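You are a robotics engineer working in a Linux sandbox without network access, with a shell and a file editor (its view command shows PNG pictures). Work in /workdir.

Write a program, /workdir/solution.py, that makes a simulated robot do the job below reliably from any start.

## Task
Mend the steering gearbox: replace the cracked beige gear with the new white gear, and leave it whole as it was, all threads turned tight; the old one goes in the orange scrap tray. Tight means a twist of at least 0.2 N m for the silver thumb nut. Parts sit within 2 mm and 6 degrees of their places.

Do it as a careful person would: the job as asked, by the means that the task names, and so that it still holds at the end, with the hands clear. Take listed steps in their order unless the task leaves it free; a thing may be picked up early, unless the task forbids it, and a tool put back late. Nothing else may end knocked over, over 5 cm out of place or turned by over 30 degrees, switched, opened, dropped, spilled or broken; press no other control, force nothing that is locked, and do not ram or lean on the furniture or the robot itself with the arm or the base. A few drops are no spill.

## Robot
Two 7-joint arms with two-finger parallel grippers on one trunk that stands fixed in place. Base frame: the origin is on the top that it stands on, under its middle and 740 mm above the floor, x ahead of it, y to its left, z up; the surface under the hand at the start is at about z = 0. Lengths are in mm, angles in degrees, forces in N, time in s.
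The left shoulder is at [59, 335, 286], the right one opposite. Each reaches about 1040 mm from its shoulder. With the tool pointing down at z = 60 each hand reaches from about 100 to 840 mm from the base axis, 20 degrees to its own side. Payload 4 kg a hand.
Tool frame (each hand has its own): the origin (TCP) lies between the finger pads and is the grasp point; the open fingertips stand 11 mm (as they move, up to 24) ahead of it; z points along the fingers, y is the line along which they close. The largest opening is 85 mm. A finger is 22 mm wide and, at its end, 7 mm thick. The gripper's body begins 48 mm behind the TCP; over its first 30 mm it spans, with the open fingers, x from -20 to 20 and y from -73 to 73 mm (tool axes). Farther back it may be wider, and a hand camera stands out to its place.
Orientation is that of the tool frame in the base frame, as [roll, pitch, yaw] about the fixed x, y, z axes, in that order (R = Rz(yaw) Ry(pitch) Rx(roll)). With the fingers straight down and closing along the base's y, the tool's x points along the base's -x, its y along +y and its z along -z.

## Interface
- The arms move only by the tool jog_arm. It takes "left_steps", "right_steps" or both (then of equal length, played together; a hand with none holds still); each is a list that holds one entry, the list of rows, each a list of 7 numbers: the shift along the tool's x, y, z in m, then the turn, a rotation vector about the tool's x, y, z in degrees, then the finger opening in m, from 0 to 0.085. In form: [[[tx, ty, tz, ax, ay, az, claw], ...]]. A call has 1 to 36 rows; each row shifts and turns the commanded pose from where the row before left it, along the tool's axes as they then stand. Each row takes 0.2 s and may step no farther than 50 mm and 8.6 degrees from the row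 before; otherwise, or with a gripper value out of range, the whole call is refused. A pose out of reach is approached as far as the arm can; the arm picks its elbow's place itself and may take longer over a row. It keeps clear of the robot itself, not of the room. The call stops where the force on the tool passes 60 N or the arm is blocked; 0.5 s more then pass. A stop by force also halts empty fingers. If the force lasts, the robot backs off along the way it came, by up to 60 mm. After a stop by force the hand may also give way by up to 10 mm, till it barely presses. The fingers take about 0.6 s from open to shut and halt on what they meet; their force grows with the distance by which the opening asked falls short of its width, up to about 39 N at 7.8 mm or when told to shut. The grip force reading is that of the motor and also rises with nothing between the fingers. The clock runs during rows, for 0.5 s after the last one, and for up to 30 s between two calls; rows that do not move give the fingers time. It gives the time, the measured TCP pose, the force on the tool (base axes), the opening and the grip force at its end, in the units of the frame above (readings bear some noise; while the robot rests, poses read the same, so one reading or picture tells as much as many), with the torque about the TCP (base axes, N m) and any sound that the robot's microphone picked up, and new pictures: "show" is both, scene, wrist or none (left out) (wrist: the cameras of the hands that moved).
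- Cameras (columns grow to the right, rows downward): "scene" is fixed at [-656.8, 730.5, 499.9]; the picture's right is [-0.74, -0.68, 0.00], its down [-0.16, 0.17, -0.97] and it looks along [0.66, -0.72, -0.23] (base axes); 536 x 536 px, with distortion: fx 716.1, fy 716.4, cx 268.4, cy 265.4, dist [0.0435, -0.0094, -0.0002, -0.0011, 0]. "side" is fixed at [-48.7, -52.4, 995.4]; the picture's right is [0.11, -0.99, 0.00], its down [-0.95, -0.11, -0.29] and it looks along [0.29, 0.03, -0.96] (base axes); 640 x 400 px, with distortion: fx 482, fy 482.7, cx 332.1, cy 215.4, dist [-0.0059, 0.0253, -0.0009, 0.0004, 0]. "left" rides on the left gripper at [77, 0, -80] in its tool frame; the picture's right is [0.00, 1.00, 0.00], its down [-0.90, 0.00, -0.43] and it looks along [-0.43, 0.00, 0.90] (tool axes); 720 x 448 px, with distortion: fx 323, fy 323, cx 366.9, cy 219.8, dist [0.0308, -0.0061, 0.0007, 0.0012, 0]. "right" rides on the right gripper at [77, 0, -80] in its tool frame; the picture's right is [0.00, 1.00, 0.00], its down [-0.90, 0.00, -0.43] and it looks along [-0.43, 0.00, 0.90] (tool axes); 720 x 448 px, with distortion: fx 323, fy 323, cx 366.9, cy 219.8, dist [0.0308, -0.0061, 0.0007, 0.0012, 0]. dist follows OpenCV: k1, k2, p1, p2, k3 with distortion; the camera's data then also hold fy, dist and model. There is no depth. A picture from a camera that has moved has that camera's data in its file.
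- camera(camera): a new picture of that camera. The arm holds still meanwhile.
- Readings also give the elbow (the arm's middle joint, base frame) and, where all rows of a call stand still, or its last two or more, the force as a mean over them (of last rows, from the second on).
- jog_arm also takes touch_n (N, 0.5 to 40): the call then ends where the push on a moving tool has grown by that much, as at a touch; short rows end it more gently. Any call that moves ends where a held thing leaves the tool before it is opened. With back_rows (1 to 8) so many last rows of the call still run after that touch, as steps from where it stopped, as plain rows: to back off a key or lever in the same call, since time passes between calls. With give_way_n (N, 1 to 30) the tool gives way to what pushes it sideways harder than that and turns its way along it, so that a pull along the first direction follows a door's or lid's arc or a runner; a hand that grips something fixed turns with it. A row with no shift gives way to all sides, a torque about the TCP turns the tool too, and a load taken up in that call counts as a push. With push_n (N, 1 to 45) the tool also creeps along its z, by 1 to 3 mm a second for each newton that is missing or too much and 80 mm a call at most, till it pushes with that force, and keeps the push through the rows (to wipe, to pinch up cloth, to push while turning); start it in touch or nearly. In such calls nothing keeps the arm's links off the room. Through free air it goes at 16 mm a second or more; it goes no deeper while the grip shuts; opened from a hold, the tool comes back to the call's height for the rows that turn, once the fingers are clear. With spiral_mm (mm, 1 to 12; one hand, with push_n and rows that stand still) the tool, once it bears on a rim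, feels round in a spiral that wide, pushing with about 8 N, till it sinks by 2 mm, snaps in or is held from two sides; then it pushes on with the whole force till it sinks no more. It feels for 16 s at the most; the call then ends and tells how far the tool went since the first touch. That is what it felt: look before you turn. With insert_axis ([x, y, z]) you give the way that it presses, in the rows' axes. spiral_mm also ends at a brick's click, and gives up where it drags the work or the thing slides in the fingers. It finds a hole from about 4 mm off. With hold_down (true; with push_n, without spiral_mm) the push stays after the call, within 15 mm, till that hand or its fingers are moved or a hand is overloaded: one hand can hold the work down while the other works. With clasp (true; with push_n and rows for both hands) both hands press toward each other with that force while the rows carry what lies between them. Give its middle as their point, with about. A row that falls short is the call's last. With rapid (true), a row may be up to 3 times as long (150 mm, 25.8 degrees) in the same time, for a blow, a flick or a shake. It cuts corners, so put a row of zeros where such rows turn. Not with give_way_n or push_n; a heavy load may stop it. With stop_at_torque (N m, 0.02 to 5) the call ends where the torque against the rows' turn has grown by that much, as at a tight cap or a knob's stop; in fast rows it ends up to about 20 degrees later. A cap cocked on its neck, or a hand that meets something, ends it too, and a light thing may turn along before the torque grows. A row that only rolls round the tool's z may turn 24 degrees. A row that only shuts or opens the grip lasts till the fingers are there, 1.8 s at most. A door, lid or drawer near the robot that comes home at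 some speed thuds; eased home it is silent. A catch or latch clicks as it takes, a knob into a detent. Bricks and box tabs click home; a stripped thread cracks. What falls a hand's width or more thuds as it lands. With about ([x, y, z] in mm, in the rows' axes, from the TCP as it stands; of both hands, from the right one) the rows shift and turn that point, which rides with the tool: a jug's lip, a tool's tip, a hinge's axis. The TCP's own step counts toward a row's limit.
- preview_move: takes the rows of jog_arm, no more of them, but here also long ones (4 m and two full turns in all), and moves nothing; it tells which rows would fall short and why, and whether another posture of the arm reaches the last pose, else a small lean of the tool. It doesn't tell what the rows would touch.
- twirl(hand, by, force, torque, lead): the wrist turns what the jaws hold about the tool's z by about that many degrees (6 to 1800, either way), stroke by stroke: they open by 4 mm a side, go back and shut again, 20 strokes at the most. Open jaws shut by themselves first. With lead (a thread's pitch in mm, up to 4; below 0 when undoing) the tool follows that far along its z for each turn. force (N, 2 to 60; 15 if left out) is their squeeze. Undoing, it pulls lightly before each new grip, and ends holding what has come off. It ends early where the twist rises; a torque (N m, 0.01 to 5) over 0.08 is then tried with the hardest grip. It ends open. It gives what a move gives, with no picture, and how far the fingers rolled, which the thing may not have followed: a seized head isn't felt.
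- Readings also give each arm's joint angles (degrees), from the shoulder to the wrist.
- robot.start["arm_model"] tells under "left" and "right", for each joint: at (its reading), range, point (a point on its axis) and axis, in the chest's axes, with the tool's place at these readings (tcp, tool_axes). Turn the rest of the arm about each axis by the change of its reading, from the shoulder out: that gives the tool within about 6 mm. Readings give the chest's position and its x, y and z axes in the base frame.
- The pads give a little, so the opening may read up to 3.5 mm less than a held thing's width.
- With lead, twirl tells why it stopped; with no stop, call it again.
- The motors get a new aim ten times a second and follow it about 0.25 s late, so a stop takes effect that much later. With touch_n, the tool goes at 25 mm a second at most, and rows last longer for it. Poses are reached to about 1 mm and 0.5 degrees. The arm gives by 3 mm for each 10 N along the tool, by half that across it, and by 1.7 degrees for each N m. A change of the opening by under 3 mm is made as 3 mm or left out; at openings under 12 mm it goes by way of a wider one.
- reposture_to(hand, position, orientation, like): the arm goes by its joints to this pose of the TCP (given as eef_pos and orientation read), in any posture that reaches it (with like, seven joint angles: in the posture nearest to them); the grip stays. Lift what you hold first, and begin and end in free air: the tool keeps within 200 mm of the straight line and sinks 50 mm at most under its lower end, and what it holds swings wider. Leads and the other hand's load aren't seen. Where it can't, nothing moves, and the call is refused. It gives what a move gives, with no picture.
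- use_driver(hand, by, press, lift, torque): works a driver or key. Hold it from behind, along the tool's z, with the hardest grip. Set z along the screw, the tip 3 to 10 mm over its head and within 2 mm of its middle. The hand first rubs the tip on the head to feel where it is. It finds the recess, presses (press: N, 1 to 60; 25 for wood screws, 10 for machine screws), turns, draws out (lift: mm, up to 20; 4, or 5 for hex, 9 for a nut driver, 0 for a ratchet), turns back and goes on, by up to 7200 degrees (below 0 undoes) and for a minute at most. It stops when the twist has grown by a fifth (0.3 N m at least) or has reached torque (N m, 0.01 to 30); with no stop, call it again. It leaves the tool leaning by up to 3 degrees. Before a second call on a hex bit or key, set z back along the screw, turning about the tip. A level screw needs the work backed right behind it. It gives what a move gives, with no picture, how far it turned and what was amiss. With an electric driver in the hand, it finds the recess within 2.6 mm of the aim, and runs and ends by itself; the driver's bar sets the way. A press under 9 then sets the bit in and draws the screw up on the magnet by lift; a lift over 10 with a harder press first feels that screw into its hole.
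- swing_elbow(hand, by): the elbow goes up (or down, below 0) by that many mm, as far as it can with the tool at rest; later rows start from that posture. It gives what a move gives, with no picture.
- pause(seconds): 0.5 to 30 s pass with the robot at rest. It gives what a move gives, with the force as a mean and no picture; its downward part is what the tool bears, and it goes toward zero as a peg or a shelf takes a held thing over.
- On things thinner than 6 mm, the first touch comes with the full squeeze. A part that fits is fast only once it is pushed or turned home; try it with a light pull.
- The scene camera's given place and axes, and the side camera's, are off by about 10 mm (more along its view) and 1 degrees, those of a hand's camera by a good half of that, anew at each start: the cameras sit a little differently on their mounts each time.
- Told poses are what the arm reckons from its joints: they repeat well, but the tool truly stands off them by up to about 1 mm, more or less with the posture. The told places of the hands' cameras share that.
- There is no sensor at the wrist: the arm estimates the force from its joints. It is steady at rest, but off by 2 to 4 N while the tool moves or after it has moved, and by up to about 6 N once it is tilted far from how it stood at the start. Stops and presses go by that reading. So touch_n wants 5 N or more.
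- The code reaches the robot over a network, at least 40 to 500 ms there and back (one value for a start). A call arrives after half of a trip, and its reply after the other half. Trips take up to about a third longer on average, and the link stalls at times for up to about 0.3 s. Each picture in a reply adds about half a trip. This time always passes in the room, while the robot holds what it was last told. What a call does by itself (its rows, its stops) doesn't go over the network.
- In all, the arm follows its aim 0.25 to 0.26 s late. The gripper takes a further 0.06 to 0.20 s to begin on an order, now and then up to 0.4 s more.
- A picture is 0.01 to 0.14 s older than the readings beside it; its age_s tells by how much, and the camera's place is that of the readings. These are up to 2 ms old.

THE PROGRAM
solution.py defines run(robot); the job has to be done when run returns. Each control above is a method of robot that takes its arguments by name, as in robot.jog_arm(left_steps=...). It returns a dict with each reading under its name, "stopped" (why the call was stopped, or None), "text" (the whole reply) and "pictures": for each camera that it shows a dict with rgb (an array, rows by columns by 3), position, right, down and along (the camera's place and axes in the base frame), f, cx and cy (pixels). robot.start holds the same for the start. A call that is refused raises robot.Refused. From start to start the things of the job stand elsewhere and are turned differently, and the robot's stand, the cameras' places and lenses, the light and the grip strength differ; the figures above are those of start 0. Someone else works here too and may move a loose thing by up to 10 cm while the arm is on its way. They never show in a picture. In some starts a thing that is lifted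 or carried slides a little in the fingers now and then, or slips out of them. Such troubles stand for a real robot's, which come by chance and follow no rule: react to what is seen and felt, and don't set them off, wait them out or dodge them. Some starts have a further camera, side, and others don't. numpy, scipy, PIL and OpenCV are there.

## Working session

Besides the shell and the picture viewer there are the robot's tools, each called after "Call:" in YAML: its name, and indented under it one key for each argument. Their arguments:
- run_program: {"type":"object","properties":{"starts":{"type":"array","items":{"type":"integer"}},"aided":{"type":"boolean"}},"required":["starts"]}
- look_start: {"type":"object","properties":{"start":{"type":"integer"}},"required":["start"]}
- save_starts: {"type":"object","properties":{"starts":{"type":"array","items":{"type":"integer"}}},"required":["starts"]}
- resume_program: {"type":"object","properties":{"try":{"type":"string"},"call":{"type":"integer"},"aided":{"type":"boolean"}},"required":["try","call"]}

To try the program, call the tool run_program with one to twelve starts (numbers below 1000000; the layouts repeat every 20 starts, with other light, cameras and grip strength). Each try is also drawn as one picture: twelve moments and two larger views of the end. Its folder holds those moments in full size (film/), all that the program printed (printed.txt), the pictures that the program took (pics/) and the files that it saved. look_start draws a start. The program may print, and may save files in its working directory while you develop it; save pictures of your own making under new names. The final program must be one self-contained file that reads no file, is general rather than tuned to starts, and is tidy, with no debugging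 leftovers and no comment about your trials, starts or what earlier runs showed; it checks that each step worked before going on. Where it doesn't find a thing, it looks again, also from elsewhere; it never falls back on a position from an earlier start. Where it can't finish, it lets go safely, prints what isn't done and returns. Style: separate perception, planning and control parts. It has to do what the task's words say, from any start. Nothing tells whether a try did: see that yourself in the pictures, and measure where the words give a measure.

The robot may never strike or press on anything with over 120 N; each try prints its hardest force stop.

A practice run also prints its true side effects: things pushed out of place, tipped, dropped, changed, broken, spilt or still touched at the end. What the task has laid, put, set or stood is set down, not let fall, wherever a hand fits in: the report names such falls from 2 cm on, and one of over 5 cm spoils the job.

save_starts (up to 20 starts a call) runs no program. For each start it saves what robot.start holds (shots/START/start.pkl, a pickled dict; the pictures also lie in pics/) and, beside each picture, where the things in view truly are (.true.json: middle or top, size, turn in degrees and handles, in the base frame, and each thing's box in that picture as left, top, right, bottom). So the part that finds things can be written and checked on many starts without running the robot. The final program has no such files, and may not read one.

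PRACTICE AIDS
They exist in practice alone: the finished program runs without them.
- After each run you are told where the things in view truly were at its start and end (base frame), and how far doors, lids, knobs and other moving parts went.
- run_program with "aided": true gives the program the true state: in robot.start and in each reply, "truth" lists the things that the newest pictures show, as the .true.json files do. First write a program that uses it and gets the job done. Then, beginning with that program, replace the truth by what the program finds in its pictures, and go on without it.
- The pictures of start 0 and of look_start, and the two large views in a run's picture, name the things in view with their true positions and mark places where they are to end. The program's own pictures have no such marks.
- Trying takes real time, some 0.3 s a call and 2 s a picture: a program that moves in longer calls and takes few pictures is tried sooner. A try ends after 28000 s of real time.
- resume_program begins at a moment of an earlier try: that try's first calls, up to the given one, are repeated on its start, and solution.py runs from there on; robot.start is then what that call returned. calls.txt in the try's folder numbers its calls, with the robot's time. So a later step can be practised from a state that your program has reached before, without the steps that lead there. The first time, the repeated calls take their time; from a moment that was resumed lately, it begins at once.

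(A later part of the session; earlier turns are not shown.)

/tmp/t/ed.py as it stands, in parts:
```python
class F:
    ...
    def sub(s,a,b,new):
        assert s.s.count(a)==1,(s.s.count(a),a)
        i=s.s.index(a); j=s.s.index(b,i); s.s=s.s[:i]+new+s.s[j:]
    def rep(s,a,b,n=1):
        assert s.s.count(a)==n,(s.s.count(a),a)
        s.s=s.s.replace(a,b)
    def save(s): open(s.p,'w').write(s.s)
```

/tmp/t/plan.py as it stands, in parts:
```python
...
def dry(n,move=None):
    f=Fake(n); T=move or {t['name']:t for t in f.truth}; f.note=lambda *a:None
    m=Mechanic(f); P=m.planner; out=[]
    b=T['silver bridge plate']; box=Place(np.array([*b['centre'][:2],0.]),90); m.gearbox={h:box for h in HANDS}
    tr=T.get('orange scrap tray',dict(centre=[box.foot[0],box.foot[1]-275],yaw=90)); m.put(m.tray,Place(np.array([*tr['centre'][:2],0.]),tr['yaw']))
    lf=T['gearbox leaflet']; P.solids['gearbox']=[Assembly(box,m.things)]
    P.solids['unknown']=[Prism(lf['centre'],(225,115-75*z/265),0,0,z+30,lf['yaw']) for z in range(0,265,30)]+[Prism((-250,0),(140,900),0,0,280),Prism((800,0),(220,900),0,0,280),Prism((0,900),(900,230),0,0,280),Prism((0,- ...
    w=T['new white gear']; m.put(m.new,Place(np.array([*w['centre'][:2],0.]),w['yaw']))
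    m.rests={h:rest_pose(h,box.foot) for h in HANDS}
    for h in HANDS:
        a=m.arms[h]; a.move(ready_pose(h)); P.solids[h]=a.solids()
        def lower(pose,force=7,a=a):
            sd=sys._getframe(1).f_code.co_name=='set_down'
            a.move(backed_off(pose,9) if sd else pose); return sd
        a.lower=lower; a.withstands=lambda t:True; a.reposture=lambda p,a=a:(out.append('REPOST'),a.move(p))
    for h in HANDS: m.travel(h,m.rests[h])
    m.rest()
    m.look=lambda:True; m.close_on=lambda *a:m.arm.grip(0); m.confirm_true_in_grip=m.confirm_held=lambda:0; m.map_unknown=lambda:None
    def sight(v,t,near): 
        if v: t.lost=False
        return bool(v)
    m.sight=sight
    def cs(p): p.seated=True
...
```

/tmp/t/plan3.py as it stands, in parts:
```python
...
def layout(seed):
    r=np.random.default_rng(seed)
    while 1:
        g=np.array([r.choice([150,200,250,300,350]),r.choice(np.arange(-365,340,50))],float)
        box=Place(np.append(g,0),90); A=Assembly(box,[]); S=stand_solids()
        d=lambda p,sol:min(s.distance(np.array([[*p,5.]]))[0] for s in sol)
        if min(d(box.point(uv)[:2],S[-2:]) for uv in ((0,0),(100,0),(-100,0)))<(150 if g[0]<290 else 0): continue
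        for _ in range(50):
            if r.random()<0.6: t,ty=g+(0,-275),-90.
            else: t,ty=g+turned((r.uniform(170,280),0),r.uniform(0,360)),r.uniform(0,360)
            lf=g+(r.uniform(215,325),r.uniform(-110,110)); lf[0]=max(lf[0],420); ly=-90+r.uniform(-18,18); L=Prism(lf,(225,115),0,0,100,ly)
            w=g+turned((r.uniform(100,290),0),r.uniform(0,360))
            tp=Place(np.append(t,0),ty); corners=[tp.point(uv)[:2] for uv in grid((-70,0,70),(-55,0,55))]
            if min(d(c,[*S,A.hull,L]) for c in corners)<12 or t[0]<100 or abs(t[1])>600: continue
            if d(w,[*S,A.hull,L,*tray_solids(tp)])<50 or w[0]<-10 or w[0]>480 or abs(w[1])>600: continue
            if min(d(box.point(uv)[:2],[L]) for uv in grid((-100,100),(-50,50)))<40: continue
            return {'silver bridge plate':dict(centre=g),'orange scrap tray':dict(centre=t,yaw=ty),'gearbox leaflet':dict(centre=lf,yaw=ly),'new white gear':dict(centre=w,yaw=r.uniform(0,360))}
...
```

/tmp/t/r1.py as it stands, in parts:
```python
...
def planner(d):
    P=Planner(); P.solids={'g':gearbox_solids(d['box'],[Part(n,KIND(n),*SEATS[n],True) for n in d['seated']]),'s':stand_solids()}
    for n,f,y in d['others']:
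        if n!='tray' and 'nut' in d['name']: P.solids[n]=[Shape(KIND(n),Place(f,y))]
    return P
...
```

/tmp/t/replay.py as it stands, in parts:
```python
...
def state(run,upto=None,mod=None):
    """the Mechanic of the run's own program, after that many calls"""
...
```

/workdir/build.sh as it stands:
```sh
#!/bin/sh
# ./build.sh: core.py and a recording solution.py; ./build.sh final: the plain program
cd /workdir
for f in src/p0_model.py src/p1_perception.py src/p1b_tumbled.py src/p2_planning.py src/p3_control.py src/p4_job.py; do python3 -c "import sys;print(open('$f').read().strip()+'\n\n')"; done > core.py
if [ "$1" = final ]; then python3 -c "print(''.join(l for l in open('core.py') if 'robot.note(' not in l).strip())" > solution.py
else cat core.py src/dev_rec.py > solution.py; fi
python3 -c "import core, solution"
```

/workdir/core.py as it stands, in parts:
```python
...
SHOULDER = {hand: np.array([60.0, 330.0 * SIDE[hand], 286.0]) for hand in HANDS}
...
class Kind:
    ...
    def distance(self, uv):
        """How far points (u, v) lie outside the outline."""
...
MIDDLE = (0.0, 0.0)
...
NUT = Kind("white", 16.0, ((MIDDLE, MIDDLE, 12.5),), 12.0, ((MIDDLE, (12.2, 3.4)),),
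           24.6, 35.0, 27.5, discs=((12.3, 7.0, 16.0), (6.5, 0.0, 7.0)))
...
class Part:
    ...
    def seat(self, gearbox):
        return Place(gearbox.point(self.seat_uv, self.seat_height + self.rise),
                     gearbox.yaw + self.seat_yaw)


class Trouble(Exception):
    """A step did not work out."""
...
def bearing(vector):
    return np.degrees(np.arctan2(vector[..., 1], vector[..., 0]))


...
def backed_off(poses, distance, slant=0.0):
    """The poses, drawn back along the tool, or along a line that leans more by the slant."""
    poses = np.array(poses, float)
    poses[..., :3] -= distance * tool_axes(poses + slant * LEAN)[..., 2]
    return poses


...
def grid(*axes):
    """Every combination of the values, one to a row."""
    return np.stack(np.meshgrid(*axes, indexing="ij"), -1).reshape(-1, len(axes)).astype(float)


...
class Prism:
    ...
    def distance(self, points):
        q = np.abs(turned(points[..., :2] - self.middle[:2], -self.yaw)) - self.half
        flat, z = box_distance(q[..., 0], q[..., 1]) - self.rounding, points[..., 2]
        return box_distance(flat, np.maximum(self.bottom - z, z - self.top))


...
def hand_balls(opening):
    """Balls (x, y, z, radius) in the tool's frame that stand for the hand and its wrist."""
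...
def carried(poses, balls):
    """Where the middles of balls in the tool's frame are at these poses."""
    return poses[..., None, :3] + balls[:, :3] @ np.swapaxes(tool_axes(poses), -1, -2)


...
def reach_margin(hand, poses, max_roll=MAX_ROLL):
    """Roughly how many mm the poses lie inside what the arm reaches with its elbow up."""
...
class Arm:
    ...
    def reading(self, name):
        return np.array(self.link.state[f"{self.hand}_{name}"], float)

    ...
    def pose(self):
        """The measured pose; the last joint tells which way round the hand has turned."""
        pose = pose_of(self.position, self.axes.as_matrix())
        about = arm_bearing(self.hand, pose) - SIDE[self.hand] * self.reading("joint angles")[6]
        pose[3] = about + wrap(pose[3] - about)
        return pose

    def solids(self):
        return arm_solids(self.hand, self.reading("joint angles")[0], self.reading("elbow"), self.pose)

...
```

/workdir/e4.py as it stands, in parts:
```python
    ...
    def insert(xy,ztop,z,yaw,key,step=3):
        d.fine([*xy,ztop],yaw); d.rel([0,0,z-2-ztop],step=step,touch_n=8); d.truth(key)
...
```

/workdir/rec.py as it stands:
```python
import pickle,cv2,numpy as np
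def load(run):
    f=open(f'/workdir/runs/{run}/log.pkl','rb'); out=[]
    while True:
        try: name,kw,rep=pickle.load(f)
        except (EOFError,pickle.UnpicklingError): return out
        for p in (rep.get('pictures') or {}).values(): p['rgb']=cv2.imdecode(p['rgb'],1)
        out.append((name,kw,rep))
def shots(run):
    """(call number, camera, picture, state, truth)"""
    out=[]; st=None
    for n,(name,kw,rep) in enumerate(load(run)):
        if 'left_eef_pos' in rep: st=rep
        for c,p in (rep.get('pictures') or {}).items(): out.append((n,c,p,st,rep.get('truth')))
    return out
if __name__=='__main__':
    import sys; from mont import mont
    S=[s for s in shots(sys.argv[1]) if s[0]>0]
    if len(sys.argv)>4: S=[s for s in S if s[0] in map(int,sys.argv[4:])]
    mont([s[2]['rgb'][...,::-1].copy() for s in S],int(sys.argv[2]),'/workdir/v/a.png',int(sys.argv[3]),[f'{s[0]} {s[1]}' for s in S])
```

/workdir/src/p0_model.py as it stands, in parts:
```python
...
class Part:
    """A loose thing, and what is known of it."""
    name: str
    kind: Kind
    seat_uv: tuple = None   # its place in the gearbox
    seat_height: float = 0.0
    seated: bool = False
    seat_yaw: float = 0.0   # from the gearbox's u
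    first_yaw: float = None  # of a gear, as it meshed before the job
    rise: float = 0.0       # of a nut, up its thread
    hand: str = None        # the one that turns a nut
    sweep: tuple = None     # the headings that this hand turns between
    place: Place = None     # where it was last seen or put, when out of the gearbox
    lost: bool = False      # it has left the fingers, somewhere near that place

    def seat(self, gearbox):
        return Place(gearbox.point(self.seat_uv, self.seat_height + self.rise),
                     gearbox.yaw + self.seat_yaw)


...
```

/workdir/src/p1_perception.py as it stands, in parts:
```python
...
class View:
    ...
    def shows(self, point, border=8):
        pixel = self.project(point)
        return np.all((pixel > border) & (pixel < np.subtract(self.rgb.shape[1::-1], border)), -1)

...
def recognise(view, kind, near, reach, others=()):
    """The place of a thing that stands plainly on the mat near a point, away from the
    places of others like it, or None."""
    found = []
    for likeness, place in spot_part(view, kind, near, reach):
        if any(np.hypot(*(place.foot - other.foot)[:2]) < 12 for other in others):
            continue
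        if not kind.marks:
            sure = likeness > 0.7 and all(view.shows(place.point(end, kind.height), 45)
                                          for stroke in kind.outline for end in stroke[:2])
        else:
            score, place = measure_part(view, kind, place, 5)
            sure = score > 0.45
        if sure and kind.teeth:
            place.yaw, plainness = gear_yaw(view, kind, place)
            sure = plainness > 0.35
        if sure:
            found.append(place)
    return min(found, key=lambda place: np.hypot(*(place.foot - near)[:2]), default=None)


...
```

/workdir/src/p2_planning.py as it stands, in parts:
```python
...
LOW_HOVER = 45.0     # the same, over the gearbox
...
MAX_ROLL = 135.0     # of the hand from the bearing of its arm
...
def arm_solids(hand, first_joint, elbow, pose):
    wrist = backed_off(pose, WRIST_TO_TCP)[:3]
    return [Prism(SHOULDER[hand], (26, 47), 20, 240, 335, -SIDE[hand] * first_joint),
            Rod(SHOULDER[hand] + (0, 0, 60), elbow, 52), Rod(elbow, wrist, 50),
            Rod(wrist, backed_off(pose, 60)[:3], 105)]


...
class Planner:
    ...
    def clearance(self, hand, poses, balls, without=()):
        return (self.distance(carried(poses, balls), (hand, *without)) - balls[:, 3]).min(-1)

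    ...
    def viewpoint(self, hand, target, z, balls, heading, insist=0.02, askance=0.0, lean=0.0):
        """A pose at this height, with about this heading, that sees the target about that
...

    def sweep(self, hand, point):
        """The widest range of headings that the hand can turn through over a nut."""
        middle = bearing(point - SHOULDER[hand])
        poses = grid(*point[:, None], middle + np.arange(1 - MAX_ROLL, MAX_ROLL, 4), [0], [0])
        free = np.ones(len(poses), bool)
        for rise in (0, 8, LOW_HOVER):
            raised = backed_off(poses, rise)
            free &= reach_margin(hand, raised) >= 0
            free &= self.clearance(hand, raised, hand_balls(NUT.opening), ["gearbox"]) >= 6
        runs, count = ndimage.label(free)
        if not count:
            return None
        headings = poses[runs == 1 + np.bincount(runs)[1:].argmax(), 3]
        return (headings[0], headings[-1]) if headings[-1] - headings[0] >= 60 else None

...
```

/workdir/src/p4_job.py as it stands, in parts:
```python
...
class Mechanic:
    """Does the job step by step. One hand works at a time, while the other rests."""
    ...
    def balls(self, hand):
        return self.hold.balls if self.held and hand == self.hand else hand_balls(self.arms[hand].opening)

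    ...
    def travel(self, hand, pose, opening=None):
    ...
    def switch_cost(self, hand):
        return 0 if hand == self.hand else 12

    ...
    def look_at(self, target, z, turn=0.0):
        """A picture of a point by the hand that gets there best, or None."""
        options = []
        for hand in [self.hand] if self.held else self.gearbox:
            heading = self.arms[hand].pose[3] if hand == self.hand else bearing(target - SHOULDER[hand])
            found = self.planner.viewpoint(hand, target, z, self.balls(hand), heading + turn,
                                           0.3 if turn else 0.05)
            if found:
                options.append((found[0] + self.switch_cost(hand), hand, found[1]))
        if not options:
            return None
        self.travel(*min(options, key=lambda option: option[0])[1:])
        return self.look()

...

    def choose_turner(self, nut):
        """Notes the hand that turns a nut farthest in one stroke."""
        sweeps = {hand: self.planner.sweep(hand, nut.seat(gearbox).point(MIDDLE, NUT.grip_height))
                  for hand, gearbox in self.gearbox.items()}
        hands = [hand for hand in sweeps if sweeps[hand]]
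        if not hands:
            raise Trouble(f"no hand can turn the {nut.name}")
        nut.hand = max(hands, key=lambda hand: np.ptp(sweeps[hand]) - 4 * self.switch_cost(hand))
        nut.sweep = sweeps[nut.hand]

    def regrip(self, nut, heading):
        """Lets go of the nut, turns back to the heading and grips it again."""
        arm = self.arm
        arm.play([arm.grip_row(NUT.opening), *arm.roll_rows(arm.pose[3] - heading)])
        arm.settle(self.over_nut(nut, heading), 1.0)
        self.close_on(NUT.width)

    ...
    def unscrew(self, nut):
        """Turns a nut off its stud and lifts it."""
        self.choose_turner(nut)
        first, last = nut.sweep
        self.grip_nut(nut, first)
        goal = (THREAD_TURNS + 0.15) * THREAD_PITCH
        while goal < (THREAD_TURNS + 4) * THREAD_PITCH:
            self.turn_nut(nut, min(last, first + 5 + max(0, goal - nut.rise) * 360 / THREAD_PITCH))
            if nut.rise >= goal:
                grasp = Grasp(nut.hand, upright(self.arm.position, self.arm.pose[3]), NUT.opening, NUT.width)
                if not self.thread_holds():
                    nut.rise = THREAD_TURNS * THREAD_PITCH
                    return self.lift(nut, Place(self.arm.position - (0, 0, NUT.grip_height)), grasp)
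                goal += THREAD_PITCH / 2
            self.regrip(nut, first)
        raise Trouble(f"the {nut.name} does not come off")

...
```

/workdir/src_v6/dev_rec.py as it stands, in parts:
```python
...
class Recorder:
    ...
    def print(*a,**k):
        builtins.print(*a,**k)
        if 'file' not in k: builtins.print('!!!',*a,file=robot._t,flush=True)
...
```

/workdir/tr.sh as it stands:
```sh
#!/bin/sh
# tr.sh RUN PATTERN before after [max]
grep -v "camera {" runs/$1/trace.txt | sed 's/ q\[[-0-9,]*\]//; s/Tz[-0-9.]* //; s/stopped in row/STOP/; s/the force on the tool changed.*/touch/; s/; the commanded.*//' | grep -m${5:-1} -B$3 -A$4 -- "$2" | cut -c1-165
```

```bash
cd /workdir; cat /tmp/t/replay.py; ./tr.sh 021_start112 "tray is not to be seen" 14 14; grep -B22 -A3 "tray is not" runs/021_start116/trace.txt | sed 's/ q\[[-0-9,]*\]//' | cut -c1-150
```

```text
"""replays a recorded run through the present program as long as its calls agree"""
import sys; sys.path.insert(0,'/workdir')
import rec, numpy as np
class Done(Exception): pass
class Refused(Exception): pass
class Replay:
    Refused=Refused
    def __init__(s,run,upto=None):
        s.L=rec.load(run); s.start=s.L[0][2]; s.n=0; s.upto=upto or len(s.L)-1
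    def note(s,*a): pass
    def __getattr__(s,name):
        def f(**kw):
            if s.n>=s.upto: raise Done
            s.n+=1; nm,k,rep=s.L[s.n]
            assert nm==name,(s.n,nm,name)
            return rep
        return f
def state(run,upto=None,mod=None):
    """the Mechanic of the run's own program, after that many calls"""
    import importlib.util
    spec=importlib.util.spec_from_file_location('sol',f'/workdir/runs/{run}/solution.py'); M=importlib.util.module_from_spec(spec); sys.modules['sol']=M; spec.loader.exec_module(M)
    r=Replay(run,upto); got=[]; init=M.Mechanic.__init__
    def cap(self,rb): got.append(self); init(self,rb)
    M.Mechanic.__init__=cap; r._truth=[]; r._n=0
    import os; os.makedirs('/tmp/t/junk',exist_ok=True); cwd=os.getcwd(); os.chdir('/tmp/t/junk')
    try: M._run(r)
    except Done: pass
    finally: os.chdir(cwd)
    return M,got[0],r
#273 680 l n1  p[198.9,21.1,103.4] o[0.4,-0.1,-83.2] F[0.0,-1.2,-0.2] w37.6  
#274 681 l n1  p[198.9,20.1,103.4] o[-0.1,0.0,-83.2] F[0.1,-0.2,0.2] w37.6  
#275 682 l n1  p[199.1,20.1,103.9] o[-0.1,-0.1,-83.7] F[-1.1,-0.8,1.5] w37.6  
#276 684 l n1  p[198.9,20.4,103.6] o[-0.1,0.0,-83.7] F[-1.0,-0.5,1.4] w37.6  
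#277 686 l n4 {'touch_n': 7.0} p[198.2,20.7,89.4] o[-0.1,0.0,-83.2] F[-1.2,-0.8,0.8] w37.6  
#278 687 l n1  p[198.4,20.4,89.7] o[-0.1,-0.1,-83.2] F[-1.2,-0.8,0.7] w37.6  
#279 688 l n1  p[199.1,20.6,89.5] o[0.4,-0.1,-83.7] F[-0.5,-1.8,0.3] w37.6  
#280 689 l n1  p[199.5,20.6,89.3] o[0.4,-0.1,-83.7] F[0.5,-1.3,0.6] w25.6  
#281 692 l n7  p[198.7,20.5,129.4] o[0.0,-0.1,-83.7] F[0.1,-0.9,-0.8] w25.6  
#282 693 l n1  p[198.5,21.1,165.0] o[-0.1,-0.1,-83.7] F[-0.4,-1.6,-1.4] w25.6  
#283 698 l n20  p[237.8,-252.9,300.0] o[0.2,-0.1,36.5] F[-0.2,-0.1,-0.7] w25.6  
#285 707 l n36  p[110.3,-200.1,371.0] o[0.0,0.1,178.7] F[-0.7,-1.1,0.1] w25.6  
#286 708 l n3  p[109.9,-200.1,370.6] o[0.0,0.1,156.9] F[-0.2,-0.5,-0.2] w25.6  
#288 716 l n26  p[198.2,-252.3,302.0] o[0.2,0.3,-43.4] F[-0.3,-0.8,-1.2] w25.6  
!!! Trying to put the cracked gear in the tray: the tray is not to be seen
    park cracked gear [ 320.  -280.    33.3  -30.     0.     0. ]
#290 720 l n8  p[320.5,-279.6,109.0] o[0.0,0.1,-29.8] F[-1.8,-1.2,0.4] w25.6  
#291 722 l n4  p[320.2,-279.6,45.5] o[0.0,0.0,-29.9] F[-0.7,0.4,1.1] w25.6  
#292 724 l n6 {'touch_n': 7.0} p[320.2,-280.1,33.3] o[0.0,0.1,-29.9] F[-0.4,-0.8,1.7] w25.6 STOP 6 (left hand): touch
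#293 725 l n1  p[320.2,-280.1,33.2] o[0.1,0.1,-29.9] F[-0.2,-1.2,1.5] w38.4  
#294 728 l n4  p[319.9,-279.9,108.1] o[0.1,0.1,-29.9] F[0.7,-0.2,0.2] w38.4  
#296 730 l n2  p[318.8,-281.1,108.5] o[0.0,0.0,-43.8] F[0.8,-0.5,0.2] w38.4  
    pick cracked gear [ 318.6 -280.2   33.5  -43.4    0.     0. ] 0.0 2 [0.2 0.2 0.  1.2 0.  0. ]
#298 732 l n2  p[319.7,-279.9,46.8] o[-0.2,-0.1,-42.4] F[0.6,-0.8,0.5] w38.4  
#299 733 l n1  p[318.4,-280.0,47.3] o[-0.2,-0.2,-42.4] F[1.2,-2.0,0.3] w38.4  
#300 735 l n4 {'touch_n': 7.0} p[319.0,-280.2,33.3] o[0.2,0.2,-41.8] F[-1.0,-1.2,1.0] w38.4  
#301 736 l n1  p[318.9,-280.0,33.2] o[-0.2,-0.1,-42.4] F[0.6,-1.4,2.2] w38.4  
#302 738 l n1  p[318.8,-280.1,33.4] o[-0.2,-0.1,-42.4] F[0.5,-0.8,2.2] w25.6  
#303 740 l n7  p[318.7,-280.7,73.5] o[0.2,-0.1,-42.3] F[-0.6,-0.1,-1.6] w25.6  
#254 584 l n1  p[-96.9,719.1,333.1] o[-0.4,0.2,112.1] F[0.3,0.0,0.0] Tz0.25 w38.5  
#255 592 l n36  p[260.6,0.1,333.1] o[-0.1,0.1,-66.8] F[0.2,-0.6,1.4] Tz0.16 w38.5  
#256 594 l n6  p[199.1,20.4,134.6] o[0.2,0.0,-81.7] F[-0.4,-0.3,1.2] Tz0.29 w38.5  
#257 camera {'camera': 'left'} 
    seated cracked gear Place(foot=array([199.00589251,  20.30004866,  56.        ]), yaw=np.float64(6.561685971408707), tumbled=None)
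#258 595 l n1  p[199.3,20.1,134.9] o[-0.1,-0.2,-83.6] F[-0.6,-0.2,0.8] Tz-0.02 w38.5  
#259 596 l n1  p[199.2,20.1,103.5] o[-0.2,-0.1,-83.6] F[-0.5,1.0,0.5] Tz0.1 w38.5  
#260 598 l n4 {'touch_n': 7.0} p[199.6,20.1,89.4] o[0.1,0.1,-83.3] F[-0.1,-0.5,0.4] Tz0.22 w38.5  
#261 598 l n1  p[199.5,20.2,89.4] o[0.1,0.1,-83.3] F[-0.4,-0.2,0.8] Tz0.23 w38.5  
#262 599 l n1  p[198.8,21.1,89.4] o[0.1,0.1,-83.3] F[-0.4,-0.7,1.1] Tz0.31 w38.5  
#263 600 l n1  p[198.7,19.6,89.5] o[0.1,0.1,-83.3] F[0.1,0.4,1.5] Tz0.11 w38.5  
#264 601 l n1  p[199.2,20.0,90.2] o[-0.2,-0.1,-83.7] F[-0.9,0.3,0.2] Tz0.07 w38.5  
#265 602 l n1  p[199.4,20.0,90.2] o[-0.1,-0.1,-83.7] F[0.7,0.1,0.1] Tz0.03 w25.5  
#266 604 l n7  p[199.0,20.4,130.7] o[-0.2,-0.1,-83.7] F[-0.7,0.5,-0.1] Tz-0.04 w25.5  
#267 605 l n1  p[198.9,19.9,164.1] o[-0.1,-0.2,-83.7] F[-0.9,0.0,0.0] Tz0.23 w25.5  
#268 610 l n20  p[236.4,-252.0,299.1] o[0.0,-0.1,36.3] F[-1.0,0.8,0.4] Tz0.02 w25.5  
#269 camera {'camera': 'left'} 
#270 619 l n36  p[107.2,-200.1,370.8] o[-0.1,-0.2,178.5] F[0.0,0.6,1.1] Tz0.17 w25.5  
#271 620 l n3  p[107.7,-200.9,370.0] o[-0.4,0.0,156.5] F[-1.3,0.6,1.0] Tz0.23 w25.5  
#272 camera {'camera': 'left'} 
#273 627 l n26  p[198.1,-252.1,301.7] o[-0.3,-0.1,-43.6] F[-0.9,0.4,-0.2] Tz0.11 w25.5  
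#274 camera {'camera': 'left'} 
!!! Trying to put the cracked gear in the tray: the tray is not to be seen
    park cracked gear [ 320.3 -280.2   34.2  -30.     0.     0. ]
#275 630 l n8  p[320.7,-280.7,108.9] o[0.0,-0.3,-30.0] F[-0.5,0.9,0.6] Tz0.24 w25.5  
#276 632 l n4  p[319.9,-279.8,46.3] o[0.0,-0.3,-30.0] F[-0.9,-0.1,1.5] Tz0.23 w25.5  
--
#279 636 l n4  p[320.3,-279.6,109.6] o[0.0,0.1,-30.1] F[-0.7,0.1,0.3] Tz0.17 w38.5  
#280 camera {'camera': 'left'} 
#281 638 l n2  p[319.7,-280.5,107.9] o[0.0,0.1,-43.6] F[-0.1,0.5,0.0] Tz0.28 w38.5  
#282 camera {'camera': 'left'} 
    pick cracked gear [ 319.6 -280.5   33.5  -43.6    0.     0. ] 0.0 2 [-0.2  0.3  0.  -1.3  0.   0. ]
#283 639 l n2  p[319.8,-280.5,47.4] o[0.1,0.2,-44.7] F[0.0,-0.7,1.5] Tz0.1 w38.5  
#284 640 l n1  p[319.7,-280.2,47.3] o[0.0,0.2,-44.7] F[-0.6,-0.4,0.7] Tz0.12 w38.5  
#285 642 l n4 {'touch_n': 7.0} p[318.6,-280.6,33.7] o[0.0,-0.3,-44.7] F[-0.9,-0.2,1.6] Tz0.3 w38.5  
#286 642 l n1  p[319.5,-279.7,33.3] o[0.0,-0.3,-44.7] F[-0.9,0.1,1.2] Tz0.21 w38.5  
#287 643 l n1  p[318.5,-280.6,33.8] o[0.0,0.2,-44.7] F[-1.1,-0.2,1.1] Tz0.17 w38.5  
#288 644 l n1  p[319.6,-279.8,33.6] o[0.1,0.2,-44.7] F[-0.9,-0.4,0.4] Tz0.24 w38.5  
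#289 645 l n1  p[319.5,-280.0,33.9] o[0.1,0.2,-45.2] F[-1.0,0.1,1.6] Tz0.16 w38.5  
#290 646 l n1  p[320.1,-280.7,33.6] o[0.1,0.2,-45.2] F[0.1,-1.1,3.1] Tz0.06 w25.5  
#291 648 l n7  p[320.0,-281.0,73.2] o[-0.5,-0.1,-45.2] F[0.4,-0.8,-0.4] Tz0.22 w25.5  
#292 649 l n1  p[318.7,-279.3,107.7] o[0.1,-0.1,-44.7] F[-0.1,-0.3,-0.7] Tz0.2 w25.5  
#293 652 l n12  p[235.3,-251.8,301.4] o[0.2,0.1,35.0] F[-1.1,-0.6,1.4] Tz0.16 w25.5  
#294 camera {'camera': 'left'} 
#295 661 l n36  p[107.4,-200.9,370.4] o[0.2,0.1,177.3] F[-0.8,0.0,0.1] Tz0.25 w25.5  
#296 662 l n3  p[107.6,-200.9,370.1] o[0.0,0.3,155.1] F[-0.3,0.2,0.5] Tz0.18 w25.5  
#297 camera {'camera': 'left'} 
#298 669 l n26  p[197.8,-252.1,300.6] o[0.0,0.0,-45.0] F[0.0,-0.6,1.3] Tz0.18 w25.5  
#299 camera {'camera': 'left'} 
!!! Trying to put the cracked gear in the tray: the tray is not to be seen
    park cracked gear [ 320.7 -280.4   33.6  -30.     0.     0. ]
#300 672 l n8  p[320.8,-279.8,108.4] o[-0.2,-0.1,-29.9] F[-0.6,0.1,0.1] Tz0.3 w25.5  
#301 674 l n4  p[321.0,-279.8,45.5] o[-0.2,-0.1,-29.9] F[-0.8,0.4,0.8] Tz-0.03 w25.5  
```

```bash
cd /workdir && cat > /tmp/t/d1.py <<'E'
import sys; sys.path.insert(0,'/tmp/t')
from replay import *
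import builtins
for run in ('021_start123','021_start113'):
    M,m,r=state(run,{'021_start123':50,'021_start113':56}[run])
    P=m.planner
    for nut in m.nuts:
      for hand,g in m.gearbox.items():
        point=nut.seat(g).point(M.MIDDLE,M.NUT.grip_height)
        middle=M.bearing(point-M.SHOULDER[hand]); poses=M.grid(*point[:,None],middle+np.arange(1-M.MAX_ROLL,M.MAX_ROLL,4),[0],[0])
        for rise in (0,8,45):
            R=M.backed_off(poses,rise); b=M.hand_balls(35)
            per={k:(np.min([s.distance(M.carried(R,b)) for s in v],0)-b[:,3]).min(-1) for k,v in P.solids.items() if k not in (hand,'gearbox')}
            print(run[-3:],nut.name[:3],hand[0],rise,'reach',M.reach_margin(hand,R).max().round(),''.join(min(per,key=lambda k:per[k][i])[0] if min(v[i] for v in per.values())<6 else '.' for i in range(len(poses))))
E
python3 /tmp/t/d1.py 2>&1 | grep -v Trying
python3 - <<'E'
import sys; sys.path.insert(0,'/workdir')
import rec,cv2,numpy as np
L=rec.load('021_start116'); ims=[L[i][2]['pictures']['left']['rgb'] for i in (269,272,274)]
L=rec.load('021_start112'); ims+=[L[i][2]['pictures']['left']['rgb'] for i in (284,287,289)]
im=np.vstack([np.hstack(ims[:3]),np.hstack(ims[3:])]); cv2.imwrite('/tmp/t/tray.png',cv2.resize(im[...,::-1],None,fx=.7,fy=.7,interpolation=cv2.INTER_AREA))
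E
```

```text
123 fir r 0 reach 107.0 l.......................lllllllllllllllsllslllllllllsss.............
123 fir r 8 reach 105.0 l.......................lllllllllllllllsllslllllllllsss.............
123 fir r 45 reach 95.0 l.......llllllllllllllllllllllllllllllllllllllllllllssllllllllllllll
123 fir l 0 reach -54.0 ss................................................................ss
123 fir l 8 reach -48.0 ss................................................................ss
123 fir l 45 reach -19.0 ss................................................................ss
123 sec r 0 reach 105.0 ........................................lllllllllllllllll...........
123 sec r 8 reach 103.0 ........................................lllllllllllllllll...........
123 sec r 45 reach 92.0 ........................................lllllllllllllllll...........
123 sec l 0 reach -28.0 ....................................................................
123 sec l 8 reach -22.0 ....................................................................
123 sec l 45 reach 4.0 ....................................................................
123 thi r 0 reach 126.0 ....................................................................
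123 thi r 8 reach 126.0 ....................................................................
123 thi r 45 reach 121.0 ....................................................................
123 thi l 0 reach 71.0 ....................................................................
123 thi l 8 reach 75.0 ....................................................................
123 thi l 45 reach 94.0 ....................................................................
113 fir r 0 reach 107.0 ........................llllllllllllllsssssllllllllssss.............
113 fir r 8 reach 105.0 ........................llllllllllllllsssssllllllllssss.............
113 fir r 45 reach 95.0 ........llllllllllllllllllllllllllllllllllllsllllllsssllllllllllllll
113 fir l 0 reach -54.0 ss................................................................ss
113 fir l 8 reach -48.0 ss................................................................ss
113 fir l 45 reach -18.0 ss................................................................ss
113 sec r 0 reach 105.0 ........................................lllllllllllllllll...........
113 sec r 8 reach 103.0 ........................................lllllllllllllllll...........
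113 sec r 45 reach 92.0 ........................................lllllllllllllllll...........
113 sec l 0 reach -27.0 ....................................................................
113 sec l 8 reach -22.0 ....................................................................
113 sec l 45 reach 5.0 ....................................................................
113 thi r 0 reach 126.0 ....................................................................
113 thi r 8 reach 126.0 ....................................................................
113 thi r 45 reach 122.0 ....................................................................
113 thi l 0 reach 71.0 ....................................................................
113 thi l 8 reach 75.0 ....................................................................
113 thi l 45 reach 94.0 ....................................................................
```

View /tmp/t/tray.png

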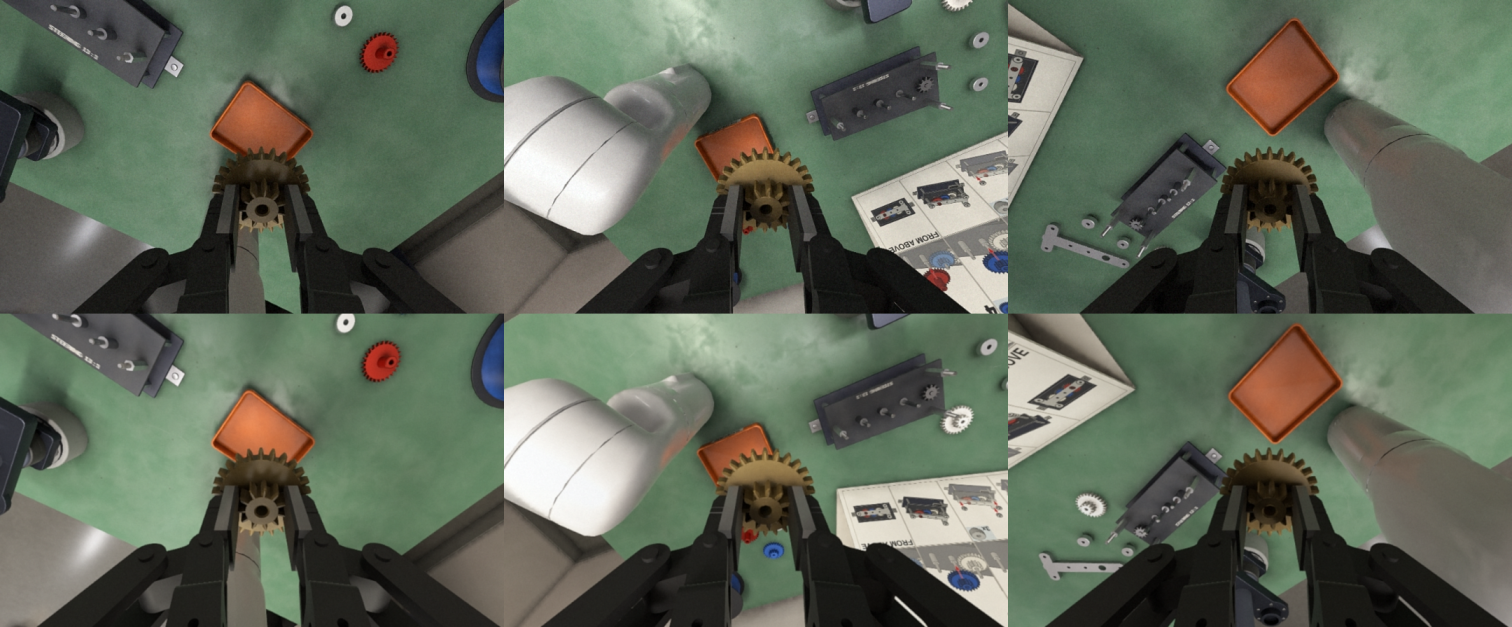

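```bash
cd /workdir && python3 - <<'E'
import sys; sys.path.insert(0,'/tmp/t')
from ed import F
p=F('p2_planning.py')
p.rep('''        free = np.ones(len(poses), bool)
        for rise in (0, 8, LOW_HOVER):
            raised = backed_off(poses, rise)
            free &= reach_margin(hand, raised) >= 0
            free &= self.clearance(hand, raised, hand_balls(NUT.opening), ["gearbox"]) >= 6
        runs, count = ndimage.label(free)
''','''        ways = np.stack([backed_off(poses, rise) for rise in (0, 8, LOW_HOVER)])
        room = self.clearance(hand, ways[:2], hand_balls(NUT.opening), ["gearbox"]).min(0)
        runs, count = ndimage.label((reach_margin(hand, ways).min(0) >= 0) & (room >= least))
''')
p.rep('''    def sweep(self, hand, point):
        """The widest range of headings that the hand can turn through over a nut."""''','''    def sweep(self, hand, point, least):
        """The widest range of headings that the hand can turn through over a nut, with at
        least that much room."""''')
p.save()
j=F('p4_job.py')
j.sub('''        sweeps = {hand: self.planner.sweep(''','''    def regrip(''','''        for room in (6, 1):
            sweeps = {hand: self.planner.sweep(hand, nut.seat(gearbox).point(MIDDLE, NUT.grip_height), room)
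                      for hand, gearbox in self.gearbox.items()}
            hands = [hand for hand in sweeps if sweeps[hand]]
            if hands:
                nut.hand = max(hands, key=lambda hand: np.ptp(sweeps[hand]) - 4 * self.switch_cost(hand))
                nut.sweep = sweeps[nut.hand]
                return
        raise Trouble(f"no hand can turn the {nut.name}")

''')
j.sub('''        """A picture of a point by the hand that gets there best, or None."""''','''        if not options:
            return None
        self.travel(*min(''','''        """A picture of a point by the hand that gets there best, or None. It looks past what
        it holds."""
        options = []
        sights = [(self.hand, 24), (self.hand, -24)] if self.held else [(hand, 0) for hand in self.gearbox]
        for hand, askance in sights:
            heading = self.arms[hand].pose[3] if hand == self.hand else bearing(target - SHOULDER[hand])
            found = self.planner.viewpoint(hand, target, z, self.balls(hand), heading + turn,
                                           0.3 if turn else 0.05, askance)
            if found:
                options.append((found[0] + self.switch_cost(hand), hand, found[1]))
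''')
j.save()
a=F('p1_perception.py')
a.rep("view.shows(place.point(end, kind.height), 45)","view.shows(place.point(end, kind.height), 30)")
a.save()
E
./build.sh; grep -h "p\[-[0-9]*\.[0-9],-\?[67][0-9][0-9]\.[0-9],33\|p\[[0-9.]*,-\?[67][0-9][0-9]\.[0-9],33" runs/02[01]_*/trace.txt | python3 -c "
import sys,re,numpy as np,collections
D=collections.defaultdict(list)
for l in sys.stdin:
    m=re.search(r' ([lr]) n\d+ .*p\[(.*?)\] .* q\[(.*?)\]',l); p=eval(m[2]); q=eval(m[3]); s=1 if m[1]=='l' else -1
    b=np.degrees(np.arctan2(p[1]-330*s,p[0]-60)); D[(m[1],int(round(b/5)*5))].append(round(q[0]+s*b))
for k,v in sorted(D.items()): print(k,len(v),np.percentile(v,[0,10,50,90,100]))
"
```

```text
('l', 40) 1 [5. 5. 5. 5. 5.]
('l', 55) 1 [-3. -3. -3. -3. -3.]
('l', 60) 5 [4. 4. 8. 9. 9.]
('l', 65) 10 [28.  28.9 30.  32.3 35. ]
('l', 70) 4 [27.  27.6 29.  29.7 30. ]
('l', 75) 11 [-3. -2. 28. 31. 32.]
('l', 80) 3 [11.  11.2 12.  35.2 41. ]
('l', 85) 2 [27.  27.7 30.5 33.3 34. ]
('l', 105) 5 [37.  37.  37.  37.6 38. ]
('l', 110) 103 [ 2.  31.2 39.  40.  42. ]
('r', -115) 1 [8. 8. 8. 8. 8.]
('r', -110) 80 [-39.    1.7  32.   46.   50. ]
('r', -105) 7 [ 4.  13.6 29.  49.8 51. ]
('r', -100) 25 [-44. -44.  28.  33.  51.]
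('r', -95) 2 [-46.  -37.6  -4.   29.6  38. ]
('r', -75) 2 [-19.  -18.7 -17.5 -16.3 -16. ]
('r', -70) 10 [-44.  -26.9 -18.5 -11.9 -11. ]
('r', -65) 9 [-59.  -21.4   5.   42.6  49. ]
('r', -60) 3 [-59.  -45.8   7.    7.8   8. ]
('r', -55) 6 [-12.  -10.   19.5  45.5  46. ]
('r', -50) 4 [-17.  -16.7 -14.5   8.   17. ]
('r', -45) 5 [-17.   -2.2  20.   34.4  44. ]
```

```bash
cd /workdir && python3 - <<'E'
import sys; sys.path.insert(0,'/tmp/t')
from ed import F
m=F('p0_model.py')
m.rep("    sweep: tuple = None     # the headings that this hand turns between\n","")
m.save()
j=F('p4_job.py')
j.sub('''    def choose_turner(self, nut):''','''    def regrip(''','''    def plan_strokes(self, nut):
        """Chooses the hand for a nut, the same as before if it can be, and gives the two
        headings that it turns between."""
        for room in (6, 1):
            sweeps = {hand: self.planner.sweep(hand, gearbox.point(nut.seat_uv, nut.seat_height), room)
                      for hand, gearbox in self.gearbox.items()}
            merits = {hand: np.ptp(sweep) - 4 * self.switch_cost(hand) + 360 * (hand == nut.hand)
                      for hand, sweep in sweeps.items() if sweep}
            if merits:
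                nut.hand = max(merits, key=merits.get)
                return sweeps[nut.hand]
        raise Trouble(f"no hand can turn the {nut.name}")

''')
j.rep('''        self.choose_turner(nut)
        first, last = nut.sweep
''','''        first, last = self.plan_strokes(nut)
''')
j.rep("first, last = nut.sweep","first, last = self.plan_strokes(nut)")
j.save()
p=F('p2_planning.py')
p.rep('''    def sweep(self, hand, point, least):
        """The widest range of headings that the hand can turn through over a nut, with at
        least that much room."""
        middle = bearing(point - SHOULDER[hand])
        poses = grid(*point[:, None], middle + np.arange(1 - MAX_ROLL, MAX_ROLL, 4), [0], [0])
        ways = np.stack([backed_off(poses, rise) for rise in (0, 8, LOW_HOVER)])
''','''    def sweep(self, hand, foot, least):
        """The widest range of headings that the hand can turn through over a nut, with at
        least that much room."""
        middle = bearing(foot - SHOULDER[hand])
        poses = grid(*foot[:, None], middle + np.arange(1 - MAX_ROLL, MAX_ROLL, 4), [0], [0])
        ways = np.stack([backed_off(poses, NUT.grip_height + rise) for rise in (0, 8, LOW_HOVER)])
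''')
p.save()
s=open('/tmp/t/plan.py').read()
s=s.replace("        a.lower=lower;","        a.solids=lambda a=a:arm_solids(a.hand,a.reading('joint angles')[0]+RNG.uniform(-50,50),a.reading('elbow'),a.pose)\n        a.lower=lower;")
s=s.replace("    m=Mechanic(f);","    RNG=np.random.default_rng(int(time.time()*1000)%100000); m=Mechanic(f);")
open('/tmp/t/plan.py','w').write(s)
s=open('/tmp/t/plan3.py').read()
s=s.replace("r.choice([150,200,250,300,350])","r.choice([150,150,150,200,200,250,300])").replace("<(150 if g[0]<290 else 0)","<(80 if g[0]<290 else 0)")
open('/tmp/t/plan3.py','w').write(s)
E
./build.sh; OMP_NUM_THREADS=1 nohup sh -c "python3 /tmp/t/plan.py 3 8 13 3 8 13 3 8 13 6 6 11 11 0 1 2 4 5 7 9 10 12 14 15 16 17 18 19 > /tmp/t/plan1.out; python3 /tmp/t/plan3.py r 200 300 > /tmp/t/plan3.out" >/dev/null 2>&1 &
sleep 420; sed 's/ >\[[-0-9,]*\]//g' /tmp/t/plan1.out | cut -c1-230
```

```text
3 fir:r sec:r thi:r bri:r red:r blu:r cra:r cra:l new:r blu:r red:r bri:r thi:r sec:r fir:r t=958 8s
8 fir:r sec:r thi:r bri:r red:r blu:r cra:r cra:l new:r blu:r red:r bri:r thi:r sec:r fir:r t=944 9s
13 fir:r sec:r thi:r bri:r red:r blu:r cra:r cra:l new:r blu:r red:r bri:r thi:r sec:r fir:r t=962 15s
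3 fir:r sec:r thi:r bri:r red:r blu:r cra:r cra:l new:r blu:r red:r bri:r thi:r sec:r fir:r t=971 9s
8 fir:r sec:r thi:r bri:r red:r blu:r cra:r cra:l new:r blu:r red:r bri:r thi:r sec:r fir:r t=920 12s
13 fir:r sec:r thi:r bri:r red:r blu:r cra:r cra:l new:r blu:r red:r bri:r thi:r sec:r fir:r t=952 15s
3 fir:r sec:r thi:r bri:r red:r blu:r cra:r cra:l new:r blu:r red:r bri:r thi:r sec:r fir:r t=948 11s
8 fir:r sec:r thi:r bri:r red:r blu:r cra:r cra:l new:r blu:r red:r bri:r thi:r sec:r fir:r t=960 10s
13 fir:r sec:r thi:r bri:r red:r blu:r cra:r cra:l new:r blu:r red:r bri:r thi:r sec:r fir:r t=929 14s
6 fir:r sec:r thi:r bri:r red:r blu:r cra:r cra:l new:r blu:r red:r bri:r thi:r sec:r fir:r t=833 11s
6 fir:r sec:r thi:r bri:r red:r blu:r cra:r cra:l new:r blu:r red:r bri:r thi:r sec:r fir:r t=852 8s
11 new:r(l32s0)L32 fir:r sec:r thi:r bri:r red:r blu:r cra:l new:r blu:r red:r bri:r thi:r sec:r fir:r t=867 15s
11 fir:l sec:l thi:l bri:l red:l blu:l cra:l new:r blu:l red:l bri:l thi:l sec:l fir:l t=825 41s
0 fir:r sec:r thi:r bri:r red:r blu:r cra:l new:r blu:r red:r bri:r thi:r sec:r fir:r t=824 27s
1 new:r(l-11s0)L-11 fir:l sec:l thi:l bri:l red:l blu:l cra:l new:l blu:l red:l bri:l thi:l sec:l fir:l t=830 7s
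2 new:l(l-32s0)L-32 fir:l sec:l thi:l bri:l red:l blu:l cra:l new:l blu:l red:l bri:l thi:l sec:l fir:l t=789 6s
4 fir:r sec:r thi:r bri:r red:r blu:r cra:r new:l blu:r red:r bri:r thi:r sec:r fir:r t=822 10s
5 fir:l sec:l thi:l bri:l red:l blu:l cra:l new:l blu:l red:l bri:l thi:l sec:l fir:l t=778 9s
7 fir:r sec:r thi:r bri:r red:r blu:r cra:l new:r blu:r red:r bri:r thi:r sec:r fir:r t=831 28s
9 new:r(l17s0)L17 fir:r sec:r thi:r bri:r red:r blu:r cra:l new:r blu:r red:r bri:r thi:r sec:r fir:r t=841 35s
10 fir:l sec:l thi:l bri:l red:l blu:l cra:l new:l blu:l red:l bri:l thi:l sec:l fir:l t=778 10s
12 fir:r sec:r thi:r bri:r red:r blu:r cra:l new:l blu:r red:r bri:r thi:r sec:r fir:r t=790 15s
14 fir:r sec:r thi:r bri:r red:r blu:r cra:l new:r blu:r red:r bri:r thi:r sec:r fir:r t=811 15s
15 fir:r sec:r thi:r bri:r red:r blu:r cra:l new:r blu:r red:r bri:r thi:r sec:r fir:r t=815 11s
16 fir:r sec:r thi:r bri:r red:r blu:r cra:l new:r blu:r red:r bri:r thi:r sec:r fir:r t=797 8s
17 fir:r sec:r thi:r bri:r red:r blu:r cra:l new:r blu:r red:r bri:r thi:r sec:r fir:r t=812 6s
18 fir:r sec:r thi:r bri:r red:r blu:r cra:r new:r blu:r red:r bri:r thi:r sec:r fir:r t=763 6s
19 fir:r sec:r thi:r bri:r red:r blu:r cra:l new:l blu:r red:r bri:r thi:r sec:r fir:r t=806 9s
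```

```bash
cd /workdir; ps aux | grep -c plan3; wc -l /tmp/t/plan3.out; grep FAIL /tmp/t/plan3.out | head -30; ls; cat build.sh
```

```text
5
51 /tmp/t/plan3.out
205 plat[200,285] tray[200,10] leaf[454,250] gear[201,534] | new:l(l-6s0) >[340,-101]L-6 FAIL take off the first nut: no hand can turn the first nut t=69 2s
206 plat[200,235] tray[200,-40] leaf[438,187] gear[202,500] | new:l(l-11s0) >[361,-161]L-11 FAIL take off the first nut: no hand can turn the first nut t=58 3s
207 plat[250,335] tray[250,60] leaf[561,262] gear[191,589] | FAIL lay the new gear within reach: no hand can get at the seat of the new gear t=29 0s
212 plat[200,235] tray[200,-40] leaf[465,277] gear[293,62] | FAIL take off the first nut: no hand can turn the first nut t=29 0s
214 plat[250,335] tray[250,60] leaf[558,229] gear[386,505] | FAIL lay the new gear within reach: no hand can get at the seat of the new gear t=29 0s
218 plat[200,335] tray[200,60] leaf[495,318] gear[72,479] | FAIL lay the new gear within reach: no hand can get at the seat of the new gear t=27 0s
220 plat[250,285] tray[250,10] leaf[564,377] gear[41,159] | FAIL take off the first nut: no hand can turn the first nut t=29 0s
229 plat[200,285] tray[200,10] leaf[506,243] gear[281,130] | FAIL take off the first nut: no hand can turn the first nut t=27 0s
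230 plat[200,-365] tray[181,-96] leaf[443,-372] gear[45,-191] | fir:l >[260,-200] sec:l >[440,240] FAIL take off the third nut: no hand can turn the third nut t=254 2s
234 plat[200,235] tray[200,-40] leaf[471,339] gear[101,101] | FAIL take off the first nut: no hand can turn the first nut t=29 1s
236 plat[200,235] tray[200,-40] leaf[458,246] gear[77,73] | FAIL take off the first nut: no hand can turn the first nut t=29 2s
239 plat[250,-365] tray[220,-102] leaf[474,-403] gear[315,-537] | :r(l-6s0) >[401,-60]L-6 fir:l >[120,-200] sec:l >[440,240] thi:r >[280,-560] FAIL take off the bridge: no hand can get at the seat of the bridge t=386 10s
242 plat[250,-315] tray[250,-590] leaf[513,-230] gear[37,-179] | fir:l >[140,-140] sec:l >[220,-120] FAIL take off the third nut: no hand can turn the third nut t=210 2s
249 plat[200,335] tray[200,60] leaf[496,398] gear[317,300] | FAIL lay the new gear within reach: no hand can get at the seat of the new gear t=27 0s
build.sh
c0.npy
core.py
devlib.py
e1.py
e2.py
e3.py
e4.py
e5.py
e6.py
e7.py
fake.py
fk.py
g1.py
g2.py
g3.py
g4.py
mk.sh
mont.py
pics
rec.py
runs
shots
solution.py
src
src_v1
src_v2
src_v3
src_v4
src_v5
src_v6
start0
state.pkl
summ.py
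tr.sh
v
vis0.py
#!/bin/sh
# ./build.sh: core.py and a recording solution.py; ./build.sh final: the plain program
cd /workdir
for f in src/p0_model.py src/p1_perception.py src/p1b_tumbled.py src/p2_planning.py src/p3_control.py src/p4_job.py; do python3 -c "import sys;print(open('$f').read().strip()+'\n\n')"; done > core.py
if [ "$1" = final ]; then python3 -c "print(''.join(l for l in open('core.py') if 'robot.note(' not in l).strip())" > solution.py
else cat core.py src/dev_rec.py > solution.py; fi
python3 -c "import core, solution"
```

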